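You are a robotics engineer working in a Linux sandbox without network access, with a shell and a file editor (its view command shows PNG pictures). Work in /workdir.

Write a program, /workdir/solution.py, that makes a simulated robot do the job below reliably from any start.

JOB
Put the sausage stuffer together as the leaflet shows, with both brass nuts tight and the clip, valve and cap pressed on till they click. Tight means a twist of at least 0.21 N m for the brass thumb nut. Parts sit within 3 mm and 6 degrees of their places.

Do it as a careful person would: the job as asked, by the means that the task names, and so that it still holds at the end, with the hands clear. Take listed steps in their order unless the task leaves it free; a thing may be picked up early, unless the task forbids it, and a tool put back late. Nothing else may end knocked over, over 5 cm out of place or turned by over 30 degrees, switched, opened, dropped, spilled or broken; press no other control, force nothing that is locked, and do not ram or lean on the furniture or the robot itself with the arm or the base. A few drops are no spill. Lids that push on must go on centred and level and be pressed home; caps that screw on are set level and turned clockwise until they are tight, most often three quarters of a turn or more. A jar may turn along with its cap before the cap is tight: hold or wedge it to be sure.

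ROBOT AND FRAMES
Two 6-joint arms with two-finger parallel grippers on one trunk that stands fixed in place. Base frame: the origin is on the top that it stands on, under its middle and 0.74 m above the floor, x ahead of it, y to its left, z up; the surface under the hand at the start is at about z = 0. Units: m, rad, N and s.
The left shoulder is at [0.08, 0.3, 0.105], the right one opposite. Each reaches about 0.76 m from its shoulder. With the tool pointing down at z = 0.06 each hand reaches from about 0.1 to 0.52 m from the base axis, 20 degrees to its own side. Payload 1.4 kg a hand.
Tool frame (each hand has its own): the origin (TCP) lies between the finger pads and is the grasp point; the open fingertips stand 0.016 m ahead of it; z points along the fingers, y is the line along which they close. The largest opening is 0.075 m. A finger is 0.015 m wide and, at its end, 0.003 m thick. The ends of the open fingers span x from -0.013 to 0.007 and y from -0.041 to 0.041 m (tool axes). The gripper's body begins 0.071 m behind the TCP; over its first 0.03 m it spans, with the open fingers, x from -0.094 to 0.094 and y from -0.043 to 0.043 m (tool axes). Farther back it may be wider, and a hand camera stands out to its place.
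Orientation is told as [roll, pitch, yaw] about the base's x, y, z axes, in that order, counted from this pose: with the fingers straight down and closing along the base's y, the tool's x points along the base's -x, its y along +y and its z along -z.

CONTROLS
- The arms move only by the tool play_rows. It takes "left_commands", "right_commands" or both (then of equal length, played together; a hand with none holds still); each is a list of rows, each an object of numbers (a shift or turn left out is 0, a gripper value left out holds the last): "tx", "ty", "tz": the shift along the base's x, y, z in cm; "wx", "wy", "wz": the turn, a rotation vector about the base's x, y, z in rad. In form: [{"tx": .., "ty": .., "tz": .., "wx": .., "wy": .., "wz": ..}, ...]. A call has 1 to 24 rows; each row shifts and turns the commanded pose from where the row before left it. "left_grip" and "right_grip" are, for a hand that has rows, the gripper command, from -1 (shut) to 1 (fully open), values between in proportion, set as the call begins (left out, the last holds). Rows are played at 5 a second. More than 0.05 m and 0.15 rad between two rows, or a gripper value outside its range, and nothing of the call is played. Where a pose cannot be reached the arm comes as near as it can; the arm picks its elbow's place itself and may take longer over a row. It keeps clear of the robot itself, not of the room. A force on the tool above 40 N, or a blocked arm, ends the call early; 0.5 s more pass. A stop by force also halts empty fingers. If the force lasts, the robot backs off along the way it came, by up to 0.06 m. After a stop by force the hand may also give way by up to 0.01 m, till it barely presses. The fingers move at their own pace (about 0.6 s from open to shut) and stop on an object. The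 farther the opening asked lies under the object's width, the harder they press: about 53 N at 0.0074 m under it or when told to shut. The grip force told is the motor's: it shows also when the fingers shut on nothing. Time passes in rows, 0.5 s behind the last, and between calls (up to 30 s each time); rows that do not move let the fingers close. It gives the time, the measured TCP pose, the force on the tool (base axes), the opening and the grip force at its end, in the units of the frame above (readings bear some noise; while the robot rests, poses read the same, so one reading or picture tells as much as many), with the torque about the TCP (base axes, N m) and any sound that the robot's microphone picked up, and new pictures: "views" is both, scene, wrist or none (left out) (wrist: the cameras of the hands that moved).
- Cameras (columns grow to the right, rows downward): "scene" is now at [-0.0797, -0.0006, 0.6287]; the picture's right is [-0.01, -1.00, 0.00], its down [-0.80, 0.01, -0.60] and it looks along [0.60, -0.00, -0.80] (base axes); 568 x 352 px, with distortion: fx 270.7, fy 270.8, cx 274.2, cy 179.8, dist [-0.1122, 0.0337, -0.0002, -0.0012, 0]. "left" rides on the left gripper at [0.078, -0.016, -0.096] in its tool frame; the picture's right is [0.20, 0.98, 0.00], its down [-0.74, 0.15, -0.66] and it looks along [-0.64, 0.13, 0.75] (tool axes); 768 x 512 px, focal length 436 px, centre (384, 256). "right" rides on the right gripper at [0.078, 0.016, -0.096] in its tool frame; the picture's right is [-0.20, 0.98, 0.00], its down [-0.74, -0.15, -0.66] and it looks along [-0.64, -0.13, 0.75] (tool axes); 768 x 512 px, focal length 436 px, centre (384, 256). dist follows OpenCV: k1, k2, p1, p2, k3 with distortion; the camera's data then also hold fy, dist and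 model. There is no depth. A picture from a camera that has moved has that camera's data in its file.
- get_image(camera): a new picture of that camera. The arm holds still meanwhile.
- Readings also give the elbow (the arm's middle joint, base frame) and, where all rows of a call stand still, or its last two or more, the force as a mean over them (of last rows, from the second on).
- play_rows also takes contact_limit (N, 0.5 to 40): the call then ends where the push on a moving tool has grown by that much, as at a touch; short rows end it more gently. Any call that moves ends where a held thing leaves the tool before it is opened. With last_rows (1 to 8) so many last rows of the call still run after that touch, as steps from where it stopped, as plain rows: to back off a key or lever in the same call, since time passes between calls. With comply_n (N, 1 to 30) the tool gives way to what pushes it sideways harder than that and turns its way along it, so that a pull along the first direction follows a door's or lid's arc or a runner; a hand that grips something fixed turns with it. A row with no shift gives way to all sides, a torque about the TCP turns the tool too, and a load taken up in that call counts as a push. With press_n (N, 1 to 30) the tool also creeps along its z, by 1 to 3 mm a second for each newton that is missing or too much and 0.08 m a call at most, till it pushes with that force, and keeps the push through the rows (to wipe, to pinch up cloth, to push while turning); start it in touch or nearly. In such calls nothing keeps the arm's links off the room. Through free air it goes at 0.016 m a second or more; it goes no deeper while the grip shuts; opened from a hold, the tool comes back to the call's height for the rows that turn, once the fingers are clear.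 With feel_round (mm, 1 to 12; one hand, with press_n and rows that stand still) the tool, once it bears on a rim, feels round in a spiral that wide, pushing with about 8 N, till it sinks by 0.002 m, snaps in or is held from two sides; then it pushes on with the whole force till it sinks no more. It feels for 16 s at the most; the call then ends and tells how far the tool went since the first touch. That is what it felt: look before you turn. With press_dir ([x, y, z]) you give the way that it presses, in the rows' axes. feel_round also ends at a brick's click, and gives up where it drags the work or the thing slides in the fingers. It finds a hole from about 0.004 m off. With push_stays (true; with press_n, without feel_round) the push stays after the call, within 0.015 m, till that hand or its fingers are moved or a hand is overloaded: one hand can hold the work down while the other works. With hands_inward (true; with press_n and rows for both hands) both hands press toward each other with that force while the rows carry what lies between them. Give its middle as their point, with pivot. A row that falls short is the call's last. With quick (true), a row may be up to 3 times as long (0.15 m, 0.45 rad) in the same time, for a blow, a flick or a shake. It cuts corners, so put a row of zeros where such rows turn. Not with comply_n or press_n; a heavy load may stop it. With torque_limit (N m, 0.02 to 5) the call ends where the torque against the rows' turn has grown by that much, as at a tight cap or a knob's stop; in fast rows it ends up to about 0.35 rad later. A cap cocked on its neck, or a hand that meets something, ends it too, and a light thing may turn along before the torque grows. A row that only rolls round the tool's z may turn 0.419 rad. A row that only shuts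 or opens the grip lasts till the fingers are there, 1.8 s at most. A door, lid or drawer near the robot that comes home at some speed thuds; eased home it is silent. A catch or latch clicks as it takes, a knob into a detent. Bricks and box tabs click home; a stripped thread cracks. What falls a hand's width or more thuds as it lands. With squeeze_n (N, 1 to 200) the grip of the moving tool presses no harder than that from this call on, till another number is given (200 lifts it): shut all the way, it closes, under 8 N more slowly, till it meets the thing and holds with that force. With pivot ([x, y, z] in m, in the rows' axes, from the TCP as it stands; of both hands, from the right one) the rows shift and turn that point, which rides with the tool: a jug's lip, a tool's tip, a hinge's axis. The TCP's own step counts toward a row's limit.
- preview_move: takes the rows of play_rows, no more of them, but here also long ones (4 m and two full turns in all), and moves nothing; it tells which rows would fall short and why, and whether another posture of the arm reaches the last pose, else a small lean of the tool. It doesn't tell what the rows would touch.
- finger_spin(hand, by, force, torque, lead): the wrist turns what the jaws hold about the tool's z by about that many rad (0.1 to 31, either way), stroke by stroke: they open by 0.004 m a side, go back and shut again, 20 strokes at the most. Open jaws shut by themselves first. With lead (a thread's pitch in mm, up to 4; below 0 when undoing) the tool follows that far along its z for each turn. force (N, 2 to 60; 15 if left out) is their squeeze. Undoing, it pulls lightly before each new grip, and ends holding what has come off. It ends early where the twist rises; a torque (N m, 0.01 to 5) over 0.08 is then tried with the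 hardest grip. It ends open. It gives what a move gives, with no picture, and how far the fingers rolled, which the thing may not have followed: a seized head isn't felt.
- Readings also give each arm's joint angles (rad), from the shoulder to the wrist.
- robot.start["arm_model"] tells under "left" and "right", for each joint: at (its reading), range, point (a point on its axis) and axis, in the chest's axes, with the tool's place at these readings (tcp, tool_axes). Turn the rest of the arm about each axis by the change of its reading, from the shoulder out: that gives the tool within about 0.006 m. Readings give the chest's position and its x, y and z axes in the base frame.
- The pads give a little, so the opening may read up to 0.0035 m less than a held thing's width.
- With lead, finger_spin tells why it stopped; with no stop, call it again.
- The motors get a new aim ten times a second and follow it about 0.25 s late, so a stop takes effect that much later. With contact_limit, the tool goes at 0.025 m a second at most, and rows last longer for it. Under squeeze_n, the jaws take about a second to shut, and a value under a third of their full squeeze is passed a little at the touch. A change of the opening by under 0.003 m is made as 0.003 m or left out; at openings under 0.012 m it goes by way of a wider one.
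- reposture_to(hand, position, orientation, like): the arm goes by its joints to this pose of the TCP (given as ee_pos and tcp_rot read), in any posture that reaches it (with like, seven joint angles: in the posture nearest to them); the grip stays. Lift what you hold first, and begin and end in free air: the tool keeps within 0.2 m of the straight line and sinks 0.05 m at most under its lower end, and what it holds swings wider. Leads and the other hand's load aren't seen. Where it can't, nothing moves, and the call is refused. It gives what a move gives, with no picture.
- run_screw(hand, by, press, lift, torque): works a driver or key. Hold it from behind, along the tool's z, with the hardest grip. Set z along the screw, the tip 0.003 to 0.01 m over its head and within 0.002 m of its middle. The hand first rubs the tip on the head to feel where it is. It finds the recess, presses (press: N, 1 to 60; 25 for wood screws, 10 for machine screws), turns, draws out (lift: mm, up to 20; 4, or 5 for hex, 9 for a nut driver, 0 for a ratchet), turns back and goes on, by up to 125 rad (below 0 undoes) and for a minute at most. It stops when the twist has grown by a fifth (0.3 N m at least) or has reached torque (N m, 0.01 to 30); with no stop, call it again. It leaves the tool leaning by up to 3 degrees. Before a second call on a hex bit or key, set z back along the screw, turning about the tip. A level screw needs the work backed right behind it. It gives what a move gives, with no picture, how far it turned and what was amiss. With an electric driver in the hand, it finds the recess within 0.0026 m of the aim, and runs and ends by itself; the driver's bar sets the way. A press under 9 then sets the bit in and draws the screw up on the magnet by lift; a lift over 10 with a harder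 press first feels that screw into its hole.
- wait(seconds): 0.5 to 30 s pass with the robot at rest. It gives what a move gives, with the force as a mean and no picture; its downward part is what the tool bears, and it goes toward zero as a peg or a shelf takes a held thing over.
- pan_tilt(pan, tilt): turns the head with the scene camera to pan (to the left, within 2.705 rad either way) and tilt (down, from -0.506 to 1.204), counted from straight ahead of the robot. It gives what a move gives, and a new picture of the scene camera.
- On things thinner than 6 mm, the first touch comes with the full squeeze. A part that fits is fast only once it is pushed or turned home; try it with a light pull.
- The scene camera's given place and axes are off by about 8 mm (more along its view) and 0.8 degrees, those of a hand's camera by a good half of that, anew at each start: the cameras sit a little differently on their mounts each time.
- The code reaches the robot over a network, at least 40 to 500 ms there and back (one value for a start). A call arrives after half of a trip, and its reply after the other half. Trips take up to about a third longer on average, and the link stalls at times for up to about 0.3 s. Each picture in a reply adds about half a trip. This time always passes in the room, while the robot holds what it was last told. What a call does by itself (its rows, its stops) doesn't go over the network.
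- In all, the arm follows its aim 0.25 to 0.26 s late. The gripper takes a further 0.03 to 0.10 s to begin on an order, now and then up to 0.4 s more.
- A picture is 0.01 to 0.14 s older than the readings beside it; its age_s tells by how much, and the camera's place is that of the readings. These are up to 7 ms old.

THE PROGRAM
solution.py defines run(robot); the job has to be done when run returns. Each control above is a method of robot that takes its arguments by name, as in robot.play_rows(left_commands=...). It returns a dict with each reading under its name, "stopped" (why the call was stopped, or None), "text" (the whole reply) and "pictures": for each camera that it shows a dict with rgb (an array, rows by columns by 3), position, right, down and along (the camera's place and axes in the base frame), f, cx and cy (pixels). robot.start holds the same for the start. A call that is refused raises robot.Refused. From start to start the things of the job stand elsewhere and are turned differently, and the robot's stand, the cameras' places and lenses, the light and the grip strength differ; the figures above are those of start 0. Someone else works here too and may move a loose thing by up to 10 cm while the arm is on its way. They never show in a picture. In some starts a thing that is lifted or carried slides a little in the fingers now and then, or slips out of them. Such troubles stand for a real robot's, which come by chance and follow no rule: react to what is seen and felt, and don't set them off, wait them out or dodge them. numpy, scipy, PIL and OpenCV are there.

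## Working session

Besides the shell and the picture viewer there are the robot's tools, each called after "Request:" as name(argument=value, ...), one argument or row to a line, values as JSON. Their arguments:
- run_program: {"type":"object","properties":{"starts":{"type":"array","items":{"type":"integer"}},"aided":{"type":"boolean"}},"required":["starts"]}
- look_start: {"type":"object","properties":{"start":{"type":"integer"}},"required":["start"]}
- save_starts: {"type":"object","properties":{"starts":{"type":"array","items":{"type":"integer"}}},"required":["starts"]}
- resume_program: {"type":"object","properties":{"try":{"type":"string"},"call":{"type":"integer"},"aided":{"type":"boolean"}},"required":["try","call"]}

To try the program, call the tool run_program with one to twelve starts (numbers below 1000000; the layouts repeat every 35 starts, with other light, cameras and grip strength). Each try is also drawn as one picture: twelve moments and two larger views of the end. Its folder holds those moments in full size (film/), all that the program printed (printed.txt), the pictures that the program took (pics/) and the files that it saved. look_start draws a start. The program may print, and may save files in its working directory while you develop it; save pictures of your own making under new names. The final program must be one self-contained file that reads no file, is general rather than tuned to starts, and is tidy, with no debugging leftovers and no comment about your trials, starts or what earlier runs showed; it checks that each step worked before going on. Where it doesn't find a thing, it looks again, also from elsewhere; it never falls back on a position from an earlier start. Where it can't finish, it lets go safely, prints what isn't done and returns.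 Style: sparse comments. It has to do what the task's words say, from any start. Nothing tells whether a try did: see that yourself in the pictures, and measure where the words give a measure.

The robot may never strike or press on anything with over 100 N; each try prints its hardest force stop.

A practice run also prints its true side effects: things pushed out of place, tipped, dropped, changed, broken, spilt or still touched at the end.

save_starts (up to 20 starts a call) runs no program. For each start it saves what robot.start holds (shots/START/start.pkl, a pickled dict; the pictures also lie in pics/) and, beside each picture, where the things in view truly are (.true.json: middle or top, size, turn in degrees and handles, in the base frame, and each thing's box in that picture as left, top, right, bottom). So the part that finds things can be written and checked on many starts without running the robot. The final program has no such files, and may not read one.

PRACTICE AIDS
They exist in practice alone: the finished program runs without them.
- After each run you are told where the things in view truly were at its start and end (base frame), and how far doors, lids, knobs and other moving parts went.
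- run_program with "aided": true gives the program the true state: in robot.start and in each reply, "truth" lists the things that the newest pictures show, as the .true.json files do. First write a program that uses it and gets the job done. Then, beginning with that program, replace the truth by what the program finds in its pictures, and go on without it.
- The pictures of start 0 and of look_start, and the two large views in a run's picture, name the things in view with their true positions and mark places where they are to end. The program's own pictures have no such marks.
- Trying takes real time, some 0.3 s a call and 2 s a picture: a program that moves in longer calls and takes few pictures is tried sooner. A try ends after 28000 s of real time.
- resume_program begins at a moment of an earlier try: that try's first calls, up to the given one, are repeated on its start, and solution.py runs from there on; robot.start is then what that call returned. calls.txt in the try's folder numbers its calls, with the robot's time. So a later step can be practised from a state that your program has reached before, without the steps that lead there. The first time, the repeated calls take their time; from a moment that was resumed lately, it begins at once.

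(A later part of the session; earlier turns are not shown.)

```bash
cd /workdir; cat src/i_find.py src/k_steps.py
```

```text
# ---------------------------------------------------------------- finding things

HOLDERS = dict(rod=(-0.105, 0, 0.0105), valve=(-0.0525, 0, 0.017))
MISTAKABLE = {RED: (RED, MEAT), MEAT: (RED, MEAT, STEEL), WHITE: (WHITE, STEEL), STEEL: (WHITE, STEEL, MEAT),
              WOOD: (WOOD, BRASS), BRASS: (BRASS,), BLUE: (BLUE,), BLACK: (BLACK, HOLE)}
# The least edge support, colour match and clear surroundings on which a body counts as found
CREDIBLE = dict(frame=(0.52, 0.5, 0.5), leaflet=(0.56, 0.5, 0), board=(0.53, 0.45, 0.7), barrel=(0.5, 0.2, 0.7),
                yoke=(0.68, 0.2, 0.7), piston=(0.62, 0.5, 0.65), crank=(0.55, 0.3, 0.65), pan=(0.54, 0.45, 0.7),
                horn=(0.62, 0.45, 0.7), clip=(0.63, 0.25, 0.8), rod=(0.54, 0.2, 0.85), cap=(0.7, 0.35, 0.75),
                nut=(0.52, 0.5, 0.7), valve=(0.55, 0.5, 0.7))
CLOSE, EDGE = 0.42, 0.72
Candidate = collections.namedtuple('Candidate', 'T shift turn seen')


def grown(mask, steps):
    return ndimage.distance_transform_edt(~mask) <= steps if mask.any() else mask


class Finder:
    """Looks for bodies in one picture, wherever and however they may lie, and charts the table."""

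    def __init__(self, world, picture, camera):
        self.world, self.picture, self.camera, self.outlines = world, picture, camera, {}
        self.view, self.eye = inv(camera.T), camera.T[:3, 3]
        self.robot = picture.valid[::2, ::2] == 0
        for arm in world.arms:
            balls = [link_balls(arm.side, arm.angles), [(*(shoulder(arm.side) - z * EZ), 0.055) for z in (0, 0.06)]]
            if camera is not arm.camera:
                balls.append(placed_balls(arm.T, hand_balls(arm.gap_mm)[-6:]))
            balls = np.concatenate(balls)
            self.robot |= picture.discs(apply(self.view, balls[:, :3]), balls[:, 3])
            self.robot |= grown(picture.silhouette(hand_mesh(arm.gap_mm), self.view @ arm.T), 2)
        self.innocent = np.maximum(picture.materials[TABLE], self.explained())

    def outline(self, body, colours=None):
        if (body, colours) not in self.outlines:
            self.outlines[body, colours] = self.picture.silhouette(body.shape.mesh, self.view @ body.T, colours)
        return self.outlines[body, colours]

    def explained(self, but=()):
        return np.any([self.robot] + [self.outline(body) for body in self.world.known if body.kind not in but], 0)

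    def on_plane(self, pixel, height):
        ray = self.picture.rays(pixel) @ self.view[:3, :3]
        return self.eye + ray * (height - self.eye[2]) / min(ray[2], -0.05)

    def shelf(self, body, pixel):
        """The height of the assembly behind a pixel, if a small part that shows there would lie on it; else 0."""
        ray, fitted = self.picture.rays(pixel), [other for other in self.world.known if other.fitted]
        depth = min([np.inf] + [other.shape.mesh.first_hit(self.view @ other.T, ray[None])[0] for other in fitted])
        height = self.eye[2] + min(depth, 2) * (ray @ self.view[:3, 2])
        return height if height > 0.035 and body.shape.mesh.radius < 0.035 else 0

    def on_ray(self, T, point, pixel):
        """A pose moved over the table until one of its points shows at a pixel."""
        return shifted(T, self.on_plane(pixel, apply(T, point)[2]) - apply(T, point))

    def blobs(self, body):
        """Middles and radii, in pixels, of the unexplained patches that have a body's colour and about its size."""
        picture, mesh, key = self.picture, body.shape.mesh, body.shape.key
        if body.kind == 'leaflet':
            spots = self.world['frame'].middle * EY + [(0.6, y, mesh.centre[2]) for y in (-0.12, 0.12)]
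            return [(pixel, 130) for pixel in picture.project(apply(self.view, spots)) if picture.contains(pixel)]
        mask = (picture.materials[key] > 0.4) & ~self.robot
        for other in self.world.known:
            earlier = KINDS.index(other.kind) <= KINDS.index(body.kind)
            if (other.fitted or earlier) and (body.kind, other.kind) != ('barrel', 'leaflet'):
                mask &= ~grown(self.outline(other, (PAPER, *MISTAKABLE[key])), 1.5)
        mask = cv2.morphologyEx(mask.astype(np.uint8), cv2.MORPH_CLOSE, np.ones((3, 3)))
        _, _, stats, middles = cv2.connectedComponentsWithStats(mask)
        found, level = [], apply(body.shape.rests[0], body.shape.key_point)[2]
        for pixels, middle in zip(4 * stats[1:, cv2.CC_STAT_AREA], 2 * middles[1:] + 0.5):
            spot = self.on_plane(middle, level + self.shelf(body, middle))
            distance = norm(spot - self.eye)
            misfit = abs(np.log(pixels * (distance / picture.f) ** 2 / (mesh.area[mesh.colours == key].sum() / 4)))
            if misfit > 2 or not 0.04 < spot[0] < 0.8 or abs(spot[1]) > 0.75:
                continue
            ring = apply(self.view, spot + (mesh.radius + 0.012) * ALL_ROUND[:, 0])
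            apart = self.innocent[picture.half_size_index(ring)].mean()
            if apart > 0.6 and misfit < 1.2:
                body.glimpses.append((spot * (1, 1, 0), apart ** 2 * np.exp(-misfit ** 2)))
            if apart > 0.4 and distance < CLOSE + 1.5 * mesh.radius + (self.camera is self.world.head):
                found.append((misfit - 2 * apart, middle, np.sqrt(pixels / np.pi)))
        return [blob[1:] for blob in sorted(found, key=lambda blob: blob[0])[:4]]

    def ways_to_lie(self, body, pixel):
        """A body's possible poses at a pixel, and how sure their level (mm) and their tilt (degrees) are."""
        flat = resting_poses(body.shape, np.zeros((1, 3)), body.shape.rests, 15)
        spot, shelf = self.on_plane(pixel, 0.015), self.shelf(body, pixel)
        if body.kind == 'leaflet':
            return flat[flat[:, 0, 1] > 0.85], 4, 2
        if shelf:
            return shifted(flat, shelf * EZ), 5, 8
        for base in (self.world['board'], self.world['frame']):
            if base.known and body.shape.mesh.radius < 0.05:
                if base.shape.distance(apply(inv(base.T), [(*spot[:2], 0.01)]))[0] < body.shape.mesh.radius + 0.006:
                    leaning = [pose(0.004 * EZ, rot(25 * DEG * R[0])) @ flat[0] for R in ALL_ROUND[::3]]
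                    return np.r_[flat, shifted(flat, 0.011 * EZ), leaning], 3.5, 8
        return flat, 0.4, 0.4

    def riders(self, body, T):
        return [(other.shape.mesh, self.view @ T @ inv(body.T) @ other.T) for other in self.world.riders(body)]

    def blockers(self, body, T):
        return self.world.blockers(self.camera.T, body, *self.world.riders(body)) + self.riders(body, T)

    def slide(self, body, T, reach):
        """The best match of a pose that is moved over the table by some pixels and turned a little, and that pose."""
        template = Template(self.picture, body.shape, self.view @ T, self.blockers(body, T))
        if not template.usable:
            return 0, T
        middle = template.points.mean(0)
        poses = [turned(T, angle * DEG * EZ, apply(T, middle)) for angle in (0, -5, 5)]
        scores = np.array([template.scores(self.picture, self.view @ P, reach) for P in poses])
        k, y, x = np.unravel_index(scores.argmax(), scores.shape)
        pixel = self.picture.project(apply(self.view @ T, middle)) + 2 * np.array([x - reach, y - reach])
        return scores.max(), self.on_ray(poses[k], middle, pixel)

    def fit(self, body, T, level, tilt):
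        shift, turn = (6, 6, level), (tilt, tilt, 8)
        guess = self.camera.guess().inverse() @ Guess(T)
        covariance = self.world.belief.covariance(guess) + upright_spread(T, body.shape, shift, turn)
        seen = Sighting(self.picture, body.shape, guess.T, covariance, self.blockers(body, T), guess.T, 10)
        return Candidate(T, shift, turn, seen)

    def candidates(self, body, pixel, radius):
        """Fits of the ways to lie that match a patch of colour about as well as the best one."""
        shape, reach = body.shape, int(min(0.4 * radius + 4, PAD - 5))
        ways, level, tilt = self.ways_to_lie(body, pixel)
        matches = [self.slide(body, self.on_ray(T, shape.key_point, pixel), reach) for T in ways]
        least = max(max(score for score, _ in matches) - 0.1, 0.35)
        return [self.fit(body, self.slide(body, T, 4)[1], level, tilt) for score, T in matches if score > least]

    def credible(self, body, seen, leniency):
        """Whether a fit is good, mostly in view, and surrounded by bare table or by what is known."""
        picture, T = self.picture, self.camera.T @ seen.T
        inside = np.any([picture.silhouette(*item) for item in [(body.shape.mesh, seen.T), *self.riders(body, T)]], 0)
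        band = grown(inside, 2 + 3 * picture.coarseness) & ~grown(inside, 1)
        apart = self.innocent[band].mean()
        shown = seen.length / Edges(picture, body.shape.mesh, seen.T, self.riders(body, T), True).length.sum()
        note('candidate', body, seen, shown, apart, self)
        least = np.r_[CREDIBLE[body.kind], 0.65 if body.shape.sites else 0.5] * (1 - 0.25 * leniency)
        least[0] += (0.05 * sum(norm(apply(T, body.shape.mesh.centre) - ghost) < 0.02 for ghost in body.ghosts)
                     + 0.12 * (body.kind == 'rod' and T[2, 2] < 0.5) - 0.1 * (self.camera is self.world.head))
        return (np.array([seen.support, seen.colour, apart, shown]) > least).all() and seen.surprise < 20

    def identify(self, body, leniency):
        blobs = self.blobs(body)
        if self.camera is self.world.head and KINDS.index(body.kind) >= KINDS.index('piston'):
            return
        groups = [self.candidates(body, *blob) for blob in blobs]
        if body.kind in HOLDERS and self.world['board'].known:
            groups.append([self.fit(body, self.world['board'].T @ pose(HOLDERS[body.kind]), 0.5, 2)])
        if body.step and body.step.tried and body.step.parent.known:
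            groups.append([self.fit(body, shifted(body.step.seat, t * body.step.entry * body.step.out), 4, 3)
                           for t in (0, 0.5, 1)])
        groups = [sorted((c for c in group if c.seen.length), key=lambda c: -c.seen.evidence) for group in groups]
        groups = [group for group in groups if group and self.credible(body, group[0].seen, leniency)]
        if groups:
            self.adopt(body, *max(groups, key=lambda group: group[0].seen.merit))

    def adopt(self, body, best, *others):
        world = self.world
        body.set_down(best.T, np.multiply(best.shift, (3, 3, 1)), best.turn)
        world.belief.absorb(self.camera.guess().inverse() @ body.guess(), best.seen.information, best.seen.pull)
        self.view, self.eye, self.outlines = inv(self.camera.T), self.camera.T[:3, 3], {}
        self.innocent = np.maximum(self.innocent, self.outline(body))
        pixel = self.picture.project(apply(self.view @ body.T, body.shape.key_point))
        body.rivals = [(0, inv(body.T) @ self.on_ray(other.T, body.shape.key_point, pixel)) for other in others]
        body.sights = [] if self.camera is world.head else [unit(body.middle - self.eye)]
        world.reconsider(self.picture, self.camera, body)
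        note('FOUND', body.kind, body.middle / MM, best.seen, len(body.rivals))
        for other in world.known:
            if KINDS.index(other.kind) > KINDS.index(body.kind) and not other.fitted and body.shape.sites:
                if body.shape.distance(apply(inv(body.T) @ other.T, other.shape.cloud)).mean() < 4 * MM:
                    other.lose()
        near = norm(GROUND - body.middle * (1, 1, 0)) - body.shape.mesh.radius
        world.clutter[near < 0.03] = np.minimum(world.clutter[near < 0.03], 1)

    def review(self, body):
        """Tries all ways to lie once more against a body that is well in view."""
        picture, mesh, T = self.picture, body.shape.mesh, self.view @ body.T
        shown, whole = (Edges(picture, mesh, T, *rest).length.sum() for rest in ([self.blockers(body, body.T)], [[], True]))
        if shown < 0.55 * whole or norm(body.middle - self.eye) > CLOSE + mesh.radius:
            return
        body.sights.append(unit(body.middle - self.eye))
        if body.kind != 'rod' and body.middle[2] < body.shape.mesh.radius + 0.02:
            others = self.candidates(body, picture.project(apply(T, body.shape.key_point)), 0)
            body.rivals += [(-1.2 * RIVAL_MARGIN, inv(body.T) @ other.T) for other in others]
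            if self.world.reconsider(picture, self.camera, body):
                self.world.measure(picture, self.camera, body, True)

    def chart(self):
        """Notes which parts of the table have been seen, and which of them bear something unknown."""
        world, picture = self.world, self.picture
        cells = picture.half_size_index(apply(self.view, GROUND))
        plain = (picture.materials[TABLE] > 0.3) & (picture.cues[:BINS, PAD:-PAD, PAD:-PAD].max(0) < EDGE)
        free, bare = ~grown(self.explained(), 4)[cells], ndimage.uniform_filter(plain * 1.0, 5)[cells] > 0.7
        close = (norm(GROUND - self.eye) < CLOSE) & ~grown(self.explained(but=('board', 'frame'))[cells], 2)
        world.clutter[free] = np.where(bare, 0, world.clutter + 1)[free]
        world.unseen[~grown(~(free & bare), 2)] *= 0.1
        if self.camera is world.head:
            world.paper[free] = picture.materials[PAPER][cells][free] > 0.4
        else:
            world.unseen[close] *= 0.35
        tall = (ndimage.uniform_filter(world.paper * 1.0, (15, 7)) > 0.6) & (GROUND[..., 0] > 0.53)
        dense = ndimage.binary_opening(ndimage.uniform_filter((world.clutter > 1) * 1.0, 5) > 0.4, np.ones((3, 3)))
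        cluttered = grown(dense, 1)
        for body in world.known:
            if body.shape.mesh.radius < 0.05:
                cluttered &= norm(GROUND - body.middle * (1, 1, 0)) > body.shape.mesh.radius + 0.012
        world.relief = np.maximum(grown(tall, 4) * TALL_HEIGHT, cluttered * CLUTTER_HEIGHT)


def scan(world, picture, camera, leniency=0, found=()):
    finder = Finder(world, picture, camera)
    for body in world.bodies:
        if not body.known:
            finder.identify(body, leniency)
        elif body in found and (body.doubtful or body.kind == 'board' and not world['rod'].known):
            finder.review(body)
    finder.chart()


# ---------------------------------------------------------------- the leaflet

class Step:
    """A part's seat on its parent, how far out of it the two first meet (mm) and the push that sends it home (N)."""

    def __init__(self, name, body, parent, seat, entry, push=0, way_out=EZ, clicks=False, aside=0, bearing=8,
                 askew=5.5):
        self.name, self.body, self.parent, self.push, self.clicks = name, body, parent, push, clicks
        self.local, self.entry, self.way_out = pose(np.multiply(seat, MM)), entry * MM, way_out
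        self.nose, self.tried, self.clicked = way_out * (body.shape.mesh.vertices @ way_out).min(), False, False
        self.forward, self.bearing, self.askew, body.step = aside * MM, bearing, askew * DEG, self

    @property
    def seat(self):
        return self.parent.T @ self.local

    @property
    def out(self):
        return self.parent.T[:3, :3] @ self.way_out

    @property
    def aside(self):
        """How far to the front the part is first aimed, where a step in the seat guides it back."""
        return -self.forward * self.seat[:3, 1]

    @property
    def rise(self):
        return self.out * (self.entry + 0.012)

    @property
    def height(self):
        return (self.body.T - self.seat)[:3, 3] @ self.out

    @property
    def turn(self):
        """Of the turns that leave the part alike, the one that it has on its seat."""
        alike = self.body.shape.alike
        return alike[np.einsum('nij,ij->n', alike[:, :3, :3], (inv(self.seat) @ self.body.T)[:3, :3]).argmax()]

    def error(self):
        """How far the part is from its seat, as a twist in the seat's axes."""
        twist = twist_between(self.seat, self.body.T @ inv(self.turn))
        twist[5] *= not self.body.shape.round
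        return twist

    @property
    def dip(self):
        return min(self.entry - 1.5 * MM, 4 * MM)

    @property
    def engaged(self):
        error = self.error() * (1, 1, 1, 1, 1, self.body.kind != 'piston')
        return (norm(np.cross(error[:3], self.way_out)) < 5 * MM and norm(error[3:]) < 15 * DEG
                and -6 * MM < self.height < self.entry - 0.6 * self.dip)

    def lock(self):
        """Takes in that the part has clicked onto its seat."""
        self.body.put(self.parent.guess() @ (self.local @ self.turn), spread(0.3, 0.7), self.parent)
        self.body.known = self.body.locked = True

    def seated(self):
        error = self.error()
        return (norm(np.cross(error[:3], self.way_out)) < 2.5 * MM and self.height < min(2.5 * MM, self.entry / 3)
                and norm(error[3:]) < self.askew)


def leaflet_steps(world):
    frame, barrel, piston, yoke, rod = (world[kind] for kind in ('frame', 'barrel', 'piston', 'yoke', 'rod'))
    nuts = [body for body in world.bodies if body.kind == 'nut']
    return [Step('drip pan', world['pan'], frame, (0, -115, 14), 3.2, askew=2),
            Step('barrel', barrel, frame, (0, 0, 14), 12),
            Step('horn', world['horn'], barrel, (0, -46, 23.3), 34, aside=1.5, bearing=6),
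            Step('clip', world['clip'], barrel, (0, -48.5, 32.2), 8.9, 32, clicks=True),
            Step('piston', piston, barrel, (0, 0, 73), 22, 12, askew=3),
            Step('valve', world['valve'], piston, VENT, 4.8, 32, clicks=True),
            Step('yoke', yoke, frame, (0, 0, 143.8), 27.2),
            Step('first nut', nuts[0], frame, (-70, 0, 153.6), 17.7),
            Step('second nut', nuts[1], frame, (70, 0, 153.6), 17.7),
            Step('rod', rod, yoke, (0, 0, -44.5), 89.5),
            Step('cap', world['cap'], rod, (0, 0, 119), 10.5, 32, clicks=True),
            Step('crank', world['crank'], yoke, (16, -43.9, 28.2), 24, way_out=-EY)]
```

```bash
cd /workdir; cat src/j_plan.py
```

```text
# ---------------------------------------------------------------- planning paths, views and grasps

CRUISING_GAP, LEAST_GAP = 0.014, 0.0012
APPROACH, NEAR = 0.075, 0.028
NARROW, RELEASE = 0.007, 0.003
STOPOVER, DEAD_END = 2.5, 25
PAD_CORNERS = np.array([(-9, -14), (7, 15.5)])
HAND_CORNERS = np.array([(-0.008, 0.016, 1), (0.007, 0.016, 1), (-0.066, -0.059, 1), (-0.098, -0.067, 1),
                         (0.092, -0.086, 1)])

Hold = collections.namedtuple('Hold', 'arm tool site turn')
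Move = collections.namedtuple('Move', 'body hold stopover')
Grip = collections.namedtuple('Grip', 'poses widths costs')


def backed(T, distance):
    return T @ pose(-distance * EZ)


def detours(arm, ends, count, rng):
    """Joint angles scattered about the straight way between two postures, mostly above it."""
    between = ends[0] + np.clip(rng.uniform(-0.4, 1.4, (count, 1)), 0, 1) * (ends[1] - ends[0])
    scale = rng.uniform(0.05, 1, (count, 1))
    moved = shifted(forward(arm.side, between), scale * rng.normal((0, 0, 0.1), (0.11, 0.11, 0.06), (count, 3)))
    bent = between + scale * (rng.normal(0, 0.2, (count, 6)) / JOINT_WEIGHT ** 0.6 + (0, -0.3, -0.15, 0, 0, 0))
    return np.r_[inverse(arm.side, moved), bent]


def plan_path(world, arm, goal):
    """Tool poses along straight joint moves that keep clear of everything; a lazy roadmap finds the corners."""
    load, ends = arm.load, np.array([arm.angles, inverse(arm.side, goal)])
    within_limits(ends[1])

    def margins(tools):
        return np.c_[world.clearance(arm, tools, arm.width, load), world.altitude(tools, arm.width, load)]

    def between(a, b, step):
        return forward(arm.side, np.linspace(a, b, int(abs((b - a) * JOINT_WEIGHT).max() / step) + 2)[1:])

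    def free(tools):
        leeway = end_margins - 1.5 * MM + 0.2 * norm(tools[:, None, :3, 3] - end_poses[:, :3, 3])[..., None]
        good = (margins(tools) >= np.minimum(leeway.min(1), (CRUISING_GAP, world.floor))).all(1)
        if arm.held and arm.held.kind == 'barrel':
            good &= (tools @ arm.held.local)[:, 2, 2] > np.cos(28 * DEG)
        return good

    end_poses, rng = forward(arm.side, ends), np.random.default_rng(0)
    end_margins, nodes, checked = margins(end_poses), ends, {}
    exits = [exit for d in (0.025, 0.05, 0.09, 0.14) for exit in (shifted(end_poses, d * EZ), backed(end_poses, d))]
    for count in (0, 20, 60, 150, 300):
        extra = detours(arm, ends, count, rng) if count else inverse(arm.side, np.concatenate(exits))
        extra = extra[arm.calibration.room(extra) > 0.04]
        for batch in np.array_split(extra, len(extra) // 50 + 1):
            nodes = np.r_[nodes, batch[free(forward(arm.side, batch))]] if len(batch) else nodes
        lengths = norm((nodes[:, None] - nodes) * JOINT_WEIGHT) + 0.05
        for (i, j), passable in checked.items():
            lengths[i, j] = lengths[j, i] = lengths[i, j] * passable
        for _ in range(40 + count):
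            before = csgraph.dijkstra(lengths ** (1.5 if count > 20 else 1), indices=1, return_predecessors=True)[1]
            route = [0]
            while before[route[-1]] >= 0:
                route.append(before[route[-1]])
            if len(route) == 1:
                break
            for i, j in zip(route, route[1:]):
                if (i, j) not in checked:
                    checked[i, j] = free(between(nodes[i], nodes[j], 0.02)).all()
                if not checked[i, j]:
                    lengths[i, j] = lengths[j, i] = 0
                    break
            else:
                legs = [between(nodes[i], nodes[j], 0.035 if arm.held else 0.05) for i, j in zip(route, route[1:])]
                return [T for leg in legs for T in (*leg, leg[-1])][:-1]
    raise Trouble('there is no free path')


def reach_cost(arm, tools, lenience=0):
    """A cost for being near a joint's limit at any of the poses along the last but two axis."""
    room = arm.calibration.room(inverse(arm.side, tools)).min(-1)
    return np.where(room > 0.045 - 0.035 * lenience, np.maximum(1 - room / 0.25, 0) ** 2 * 2.5, np.inf)


def gap_cost(gap, lenience=0):
    return np.where(gap > LEAST_GAP - 2 * MM * lenience, np.maximum(1 - gap / (6 * MM), 0) ** 2 * 4, np.inf)


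def clutter_cost(world, tools, opening):
    return np.clip(-np.minimum(*(world.altitude(backed(tools, d), opening) for d in (0, 0.03))) / 0.003, 0, 8)


def mishap_cost(world, tools):
    """A cost for tool poses like those at which something went wrong before."""
    cost = np.zeros(len(tools))
    for T in world.mishaps:
        apart = norm(tools[:, :3, 3] - T[:3, 3]) / 0.03, norm((tools[:, :3, :3] - T[:3, :3]).reshape(-1, 9)) / 0.6
        cost += 2 * np.exp(-apart[0] ** 2 - apart[1] ** 2)
    return cost


def plan_view(world, arm, marks, distance, unlike=(), subject=None, others=None, berth=0.04):
    """A tool pose whose camera shows the marks, from a direction unlike the given ones."""
    middle = marks.mean(0)
    heading = np.arctan2(*(middle - shoulder(arm.side))[1::-1])
    grid = np.array(list(itertools.product(
        np.arange(-100, 101, 25), np.arange(-20, 81, 16), (-35, 0, 35), (-0.35, 0, 0.35), (1, 1.25, 1.5))))
    R = rz(heading) @ rx(grid[:, 2] * DEG) @ ry(-grid[:, 1] * DEG) @ rz(grid[:, 0] * DEG) @ TOOL_DOWN
    rays = unit(np.c_[grid[:, 3], np.full(len(grid), -0.27), np.ones(len(grid))]) @ arm.camera.local[:3, :3].T
    sights = np.einsum('nij,nj->ni', R, rays)
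    tools = pose(middle - sights * distance * grid[:, 4:] - R @ arm.camera.local[:3, 3], R)
    cost = reach_cost(arm, tools[:, None]) + 0.3 * norm((inverse(arm.side, tools) - arm.angles) * JOINT_WEIGHT)
    cost += 1.5 * (grid[:, 4] - 1) + abs(grid[:, 3]) + 2 * (sights[:, 2] + 0.72) ** 2
    for direction in unlike:
        cost += 2.5 * (sights @ unit(direction)) ** 2
    order = np.argsort(cost)[:np.isfinite(cost).sum()]
    best, best_cost = None, np.inf
    for batch in np.split(order, range(60, len(order), 60)):
        if not len(batch) or cost[batch[0]] > best_cost:
            break
        batch = batch[world.altitude(tools[batch], arm.width) > world.floor + 0.01]
        for k in batch[world.clearance(arm, tools[batch], arm.width, others=others, berth=berth) > 0.018]:
            if cost[k] < best_cost:
                camera = tools[k] @ arm.camera.local
                blockers = world.blockers(camera, subject)
                blockers[world.arms.index(arm)] = hand_mesh(arm.gap_mm), inv(arm.camera.local)
                p = apply(inv(camera), marks)
                lost = hidden(p, blockers, 4 * MM) | (abs(p[:, :2]) > p[:, 2:] * (0.82, 0.54)).any(1)
                if lost.mean() < 0.8 and cost[k] + 5 * lost.mean() < best_cost:
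                    best, best_cost = tools[k], cost[k] + 5 * lost.mean()
    return best


class Grasps:
    """All the tool poses, in a part's frame, that pinch it at one of its proper sites, or else its rough ones."""

    def __init__(self, shape, rough):
        poses, details, sites = [], [], []
        leans, offsets = np.arange(-170, 181, 10), list(itertools.product((-5, -1, 3), (5, 9, 12, 14.5, 17)))
        if rough:
            offsets = list(itertools.product((-5, -1, 3), (9, 12)))
        elif shape.mesh.radius < 0.013:
            offsets = list(itertools.product(np.arange(-7, 6, 1.5), np.arange(9, 18, 1.5)))
        for site, flip, lean in itertools.product(shape.rough_sites if rough else shape.sites,
                                                  (1, -1)[:1 + (len(shape.alike) == 1)],
                                                  leans[abs(leans) <= shape.lean]):
            y = flip * np.asarray(site.axis)
            along = unit(np.cross(y, EZ if abs(y[2]) < 0.99 else EX))
            up = np.cross(along, y)
            z = rot(y * lean * DEG) @ -up
            x = np.cross(y, z)
            face = np.array([u * site.half_length * along + v * site.half_height * up
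                             for u in np.linspace(-1, 1, 9) for v in np.linspace(-1, 1, 9)]) @ np.c_[x, z]
            for offset in offsets:
                depth = np.minimum(face + offset - PAD_CORNERS[0], PAD_CORNERS[1] - face - offset).min(1)
                touch = face[depth > 1.5]
                if len(touch) and np.ptp(touch, axis=0).max() > 3:
                    weak = np.maximum(1 - norm(np.ptp(touch, axis=0)) / 14, 0) + np.maximum(1 - depth.max() / 6, 0)
                    cost = site.cost + 2 * weak ** 2 + (0 if rough else min(abs(lean) / 50, 1.7) ** 2)
                    cost += 0.02 * norm(np.subtract(offset, (-1, 6)))
                    poses.append(pose((site.centre - np.c_[x, z] @ offset) * MM, np.c_[x, y, z]))
                    details.append((site.width * MM, cost))
                    sites.append(site)
        poses, details = np.array(poses), np.array(details)
        keep = np.ones(len(poses), bool)
        for width, distance in itertools.product(set(details[:, 0]), (0, 0.012, 0.03)):
            for k in np.array_split(np.flatnonzero(keep & (details[:, 0] == width)), len(poses) // 200 + 1):
                balls = placed_balls(backed(poses[k], distance), hand_balls(round(self.opening(width) / MM)))
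                keep[k] = (shape.distance(balls[..., :3]) - balls[..., 3]).min(1) > 2 * MM
        self.poses, self.widths, self.costs = poses[keep], *details[keep].T
        self.sites = list(itertools.compress(sites, keep))

    @staticmethod
    def opening(width):
        return min(width + 0.014, FULL_OPENING)


@functools.lru_cache()
def grasps_of(shape, rough):
    return Grasps(shape, rough)


class Holds:
    """What it costs to take or leave a part at some poses with each grasp; collisions are checked on demand."""

    def __init__(self, world, arm, body, grasps, parts, rise, picking, ignore=()):
        self.world, self.arm, self.grasps, self.rise, self.picking = world, arm, grasps, rise, picking
        self.lenience = arm.held is body
        self.backs, self.ignore = (0.012, 0.035, APPROACH) if picking else (0.012, 0.04), (body, *ignore)
        upward = np.einsum('pi,hij->phj', parts[:, 2, :3], grasps.poses[:, :3]) + parts[:, None, 2, 3:] * (0, 0, 0, 1)
        lowest = (upward[..., [0, 2, 3]] @ HAND_CORNERS.T).min(-1) - abs(upward[..., 1]) * (grasps.widths / 2 + 0.008)
        rows, columns = np.nonzero((upward[..., 2] < -0.15) & (lowest > LEAST_GAP - 3 * MM * self.lenience))
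        tools, cost = parts[rows] @ grasps.poses[columns], np.full(lowest.shape, np.inf, np.float16)
        stations = np.stack([tools, shifted(tools, rise), backed(tools, self.backs[-1])], 1)
        cost[rows, columns] = (reach_cost(arm, stations, self.lenience) + 0.5 * (1 + upward[rows, columns, 2])
                               + mishap_cost(world, tools))
        self.usable = np.union1d(np.flatnonzero(np.isfinite(cost).any(1)), [0])
        self.parts, self.cost, self.least = parts[self.usable], cost[self.usable], cost.min(0)
        self.checked = np.zeros(self.cost.shape, bool)

    def gaps(self, tools, width, opening):
        stations = [(backed(tools, d), opening) for d in (0, *self.backs)]
        stations += [(shifted(tools, t * self.rise), width) for t in (0.5, 1)]
        gap, parked = np.full(len(tools), FAR), [forward(-self.arm.side, PARKED)]
        credit, taper = (self.world.daring, 12) if self.picking else (0.7 * MM, 30)
        for poses, jaws in stations:
            left = gap > -2 * MM * self.lenience
            if left.any():
                gap[left] = np.minimum(gap[left], credit + self.world.clearance(
                    self.arm, poses[left], jaws, ignore=self.ignore, others=parked, taper=taper))
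        return gap

    def confirm(self, rows, columns):
        fresh, widths = ~self.checked[rows, columns], self.grasps.widths[columns]
        for width in set(widths[fresh]):
            k = fresh & (widths == width)
            tools = self.parts[rows[k]] @ self.grasps.poses[columns[k]]
            if self.picking:
                cost = gap_cost(self.gaps(tools, width, Grasps.opening(width)))
                tight = cost > 1.5
                cost[tight] = np.minimum(cost[tight], 1.5 + gap_cost(self.gaps(tools[tight], width, width + NARROW)))
            else:
                cost = gap_cost(self.gaps(tools, width, width + RELEASE), self.lenience)
            self.cost[rows[k], columns[k]] += cost + clutter_cost(self.world, tools, width)
        self.checked[rows, columns] = True
        self.least[columns] = self.cost[:, columns].min(0)


def cheapest(*ends):
    """The grasp that costs least at all ends together: its cost, its index and the pose to use at the first end."""
    while True:
        total = ends[0].grasps.costs + sum(end.least for end in ends)
        order = np.argsort(total)[:min(24, np.isfinite(total).sum())]
        if not len(order):
            return np.inf, None, None
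        rows = [end.cost[:, order].argmin(0) for end in ends]
        if all(end.checked[r[0], order[0]] for end, r in zip(ends, rows)):
            return total[order[0]], order[0], ends[0].usable[rows[0][0]]
        for end, r in zip(ends, rows):
            end.confirm(r, order)


def free_spots(world, body):
    """Places on the table, within easy reach, that leave room round a part."""
    spots = np.array(list(itertools.product(np.arange(0.14, 0.47, 0.02), np.arange(-0.38, 0.39, 0.02), [0.01])))
    room = np.min([norm(spots[:, :2] - shoulder(side)[:2]) - 0.11 for side in (1, -1)], 0)
    room = np.minimum(room, ground_value(ndimage.distance_transform_edt(world.relief == 0) * GROUND_CELL, spots) - 0.02)
    for other in world.bodies:
        if other.known and other is not body:
            room = np.minimum(room, cKDTree(apply(other.T, other.shape.cloud)[:, :2]).query(spots[:, :2])[0])
    spare, chosen = room - body.shape.mesh.radius, []
    for k in np.argsort(0.1 * abs(spots[:, 0] - 0.3) - np.minimum(spare, 0.05)):
        if spare[k] > 0.018 and all(norm(spots[k] - c) > 0.075 for c in chosen):
            chosen.append(spots[k])
    return np.array(chosen[:12]).reshape(-1, 3) * (1, 1, 0)


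def resting_poses(shape, spots, rests, step=30):
    poses = []
    for rest in rests:
        centred = shifted(rest, apply(rest, shape.mesh.centre) * (-1, -1, 0))
        turns = rz(np.arange(0, 1 if shape.round and abs(rest[2, 2]) > 0.9 else 360, step) * DEG)
        poses += [pose(spot, R) @ centred for spot in spots for R in turns]
    return np.array(poses).reshape(-1, 4, 4)


def best_leg(body, *stations):
    """The cost of the best way to carry a part through some sets of poses, and the hold for it."""
    cost, grasp, row, start = min(((*cheapest(*ends), ends[0]) for ends in zip(*stations)), key=lambda leg: leg[0])
    if grasp is None:
        return np.inf, None
    turn = body.shape.alike[row % len(body.shape.alike)]
    return cost, Hold(start.arm, turn @ start.grasps.poses[grasp], start.grasps.sites[grasp], turn)


def all_alike(body, poses):
    return (poses.reshape(-1, 1, 4, 4) @ body.shape.alike).reshape(-1, 4, 4)


def holds_at(world, body, T, rise, picking, rough=False, ignore=()):
    grasps = grasps_of(body.shape, rough)
    return [Holds(world, arm, body, grasps, all_alike(body, T), rise, picking, ignore) for arm in world.arms]


def ways_to_leave(body, T):
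    """The poses in which a part may be let go to end at a resting pose; a round one settles on its side by itself."""
    if not body.shape.round or abs(T[2, 2]) > 0.9:
        return T[None]
    angles = dict(nut=(0, -10, 10), rod=(0, -15, 15, -30, 30)).get(body.kind, (0, -25, 25))
    poses = [turned(T, angle * DEG * np.cross(T[:3, 2], EZ), apply(T, body.shape.mesh.centre)) for angle in angles]
    return np.array([shifted(P, (1 * MM - apply(P, body.shape.mesh.vertices)[:, 2].min()) * EZ) for P in poses])


def plan_stopover(world, body, picks, seats=None, rival=(np.inf, None), rough=False):
    """The cheapest move to a free place on the table, counting the way on to the seats, unless a rival is cheaper."""
    shape, journeys = body.shape, []
    if STOPOVER + best_leg(body, picks)[0] + (min(best_leg(body, seats)[0], DEAD_END) if seats else 0) >= rival[0]:
        return rival
    for T in resting_poses(shape, free_spots(world, body), shape.rests if shape.round else shape.rests[:1]):
        ways, there = ways_to_leave(body, T), holds_at(world, body, T, 0.03 * EZ, True)
        leaving = holds_at(world, body, ways, 0.03 * EZ, False, rough) if len(ways) > 1 or rough else there
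        journeys.append((ways, (picks, leaving), (there, seats or there)))

    def hope(journey):
        first, second = (min((a.grasps.costs + a.least + b.least).min() for a, b in zip(*leg)) for leg in journey[1:])
        return STOPOVER + first + min(second, DEAD_END)

    (limit, move), hopes = rival, np.array([hope(journey) for journey in journeys])
    for _ in range(25):
        if not len(hopes) or hopes.min() >= limit:
            break
        k = hopes.argmin()
        ways, first, second = journeys[k]
        cost, hold = best_leg(body, *first)
        cost += STOPOVER + min(best_leg(body, *second)[0], DEAD_END)
        if cost < limit:
            limit, move = cost, Move(body, hold, ways)
        hopes = np.array([hope(journey) if old < limit else old for old, journey in zip(hopes, journeys)])
        hopes[k] = np.inf
    return limit, move


def picks_of(world, body, **options):
    return holds_at(world, body, body.T, lift_for(world, body), True, **options)


def plan_clearing(world, body):
    """A move that takes away a neighbour which keeps the fingers from a part."""
    loose = [other for other in world.known if other.shape.sites and not other.fitted and other is not body]
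    loose.sort(key=lambda other: norm(other.middle - body.middle) - other.shape.mesh.radius)
    groups = [group for count in (1, 2) for group in itertools.combinations(loose[:4], count)]
    for group in sorted(groups, key=lambda group: world['rod'] in group):
        for other in group if best_leg(body, picks_of(world, body, ignore=group))[1] else ():
            move = plan_stopover(world, other, picks_of(world, other))[1]
            if move:
                return move
    return None


def plan_move(world, body, seat, rise):
    """The next move toward seating a part: straight there, by way of the table, or clearing away a neighbour."""
    picks, seats = picks_of(world, body), holds_at(world, body, seat, rise, False)
    cost, hold = best_leg(body, picks, seats)
    cost, move = plan_stopover(world, body, picks, seats, (cost, hold and Move(body, hold, None)))
    clearing = None if best_leg(body, picks)[1] else plan_clearing(world, body)
    if body.shape.rough_sites and not clearing:
        move = plan_stopover(world, body, picks_of(world, body, rough=True), seats, (cost, move), rough=True)[1]
    return clearing or move


def plan_nudge(world, body, seat):
    """The move that takes a part which is part way in by a short way to its seat, if there is one."""
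    hold = best_leg(body, holds_at(world, body, body.T, 0 * EZ, True), holds_at(world, body, seat, 0 * EZ, False))[1]
    return hold and Move(body, hold, None)


def lift_for(world, body):
    """How far a part has to go straight up to come free of where it is."""
    heights = np.arange(0.02, 0.11, 0.005)
    gaps = np.full(len(heights), FAR)
    cloud = apply(body.T, body.shape.cloud) + heights[:, None, None] * EZ
    for other in world.bodies:
        if other.known and other is not body and other.kind != 'leaflet':
            gaps = np.minimum(gaps, other.shape.distance(apply(inv(other.T), cloud)).min(1))
    return (heights[np.argmax(gaps > 6 * MM)] + 0.008) * EZ
```

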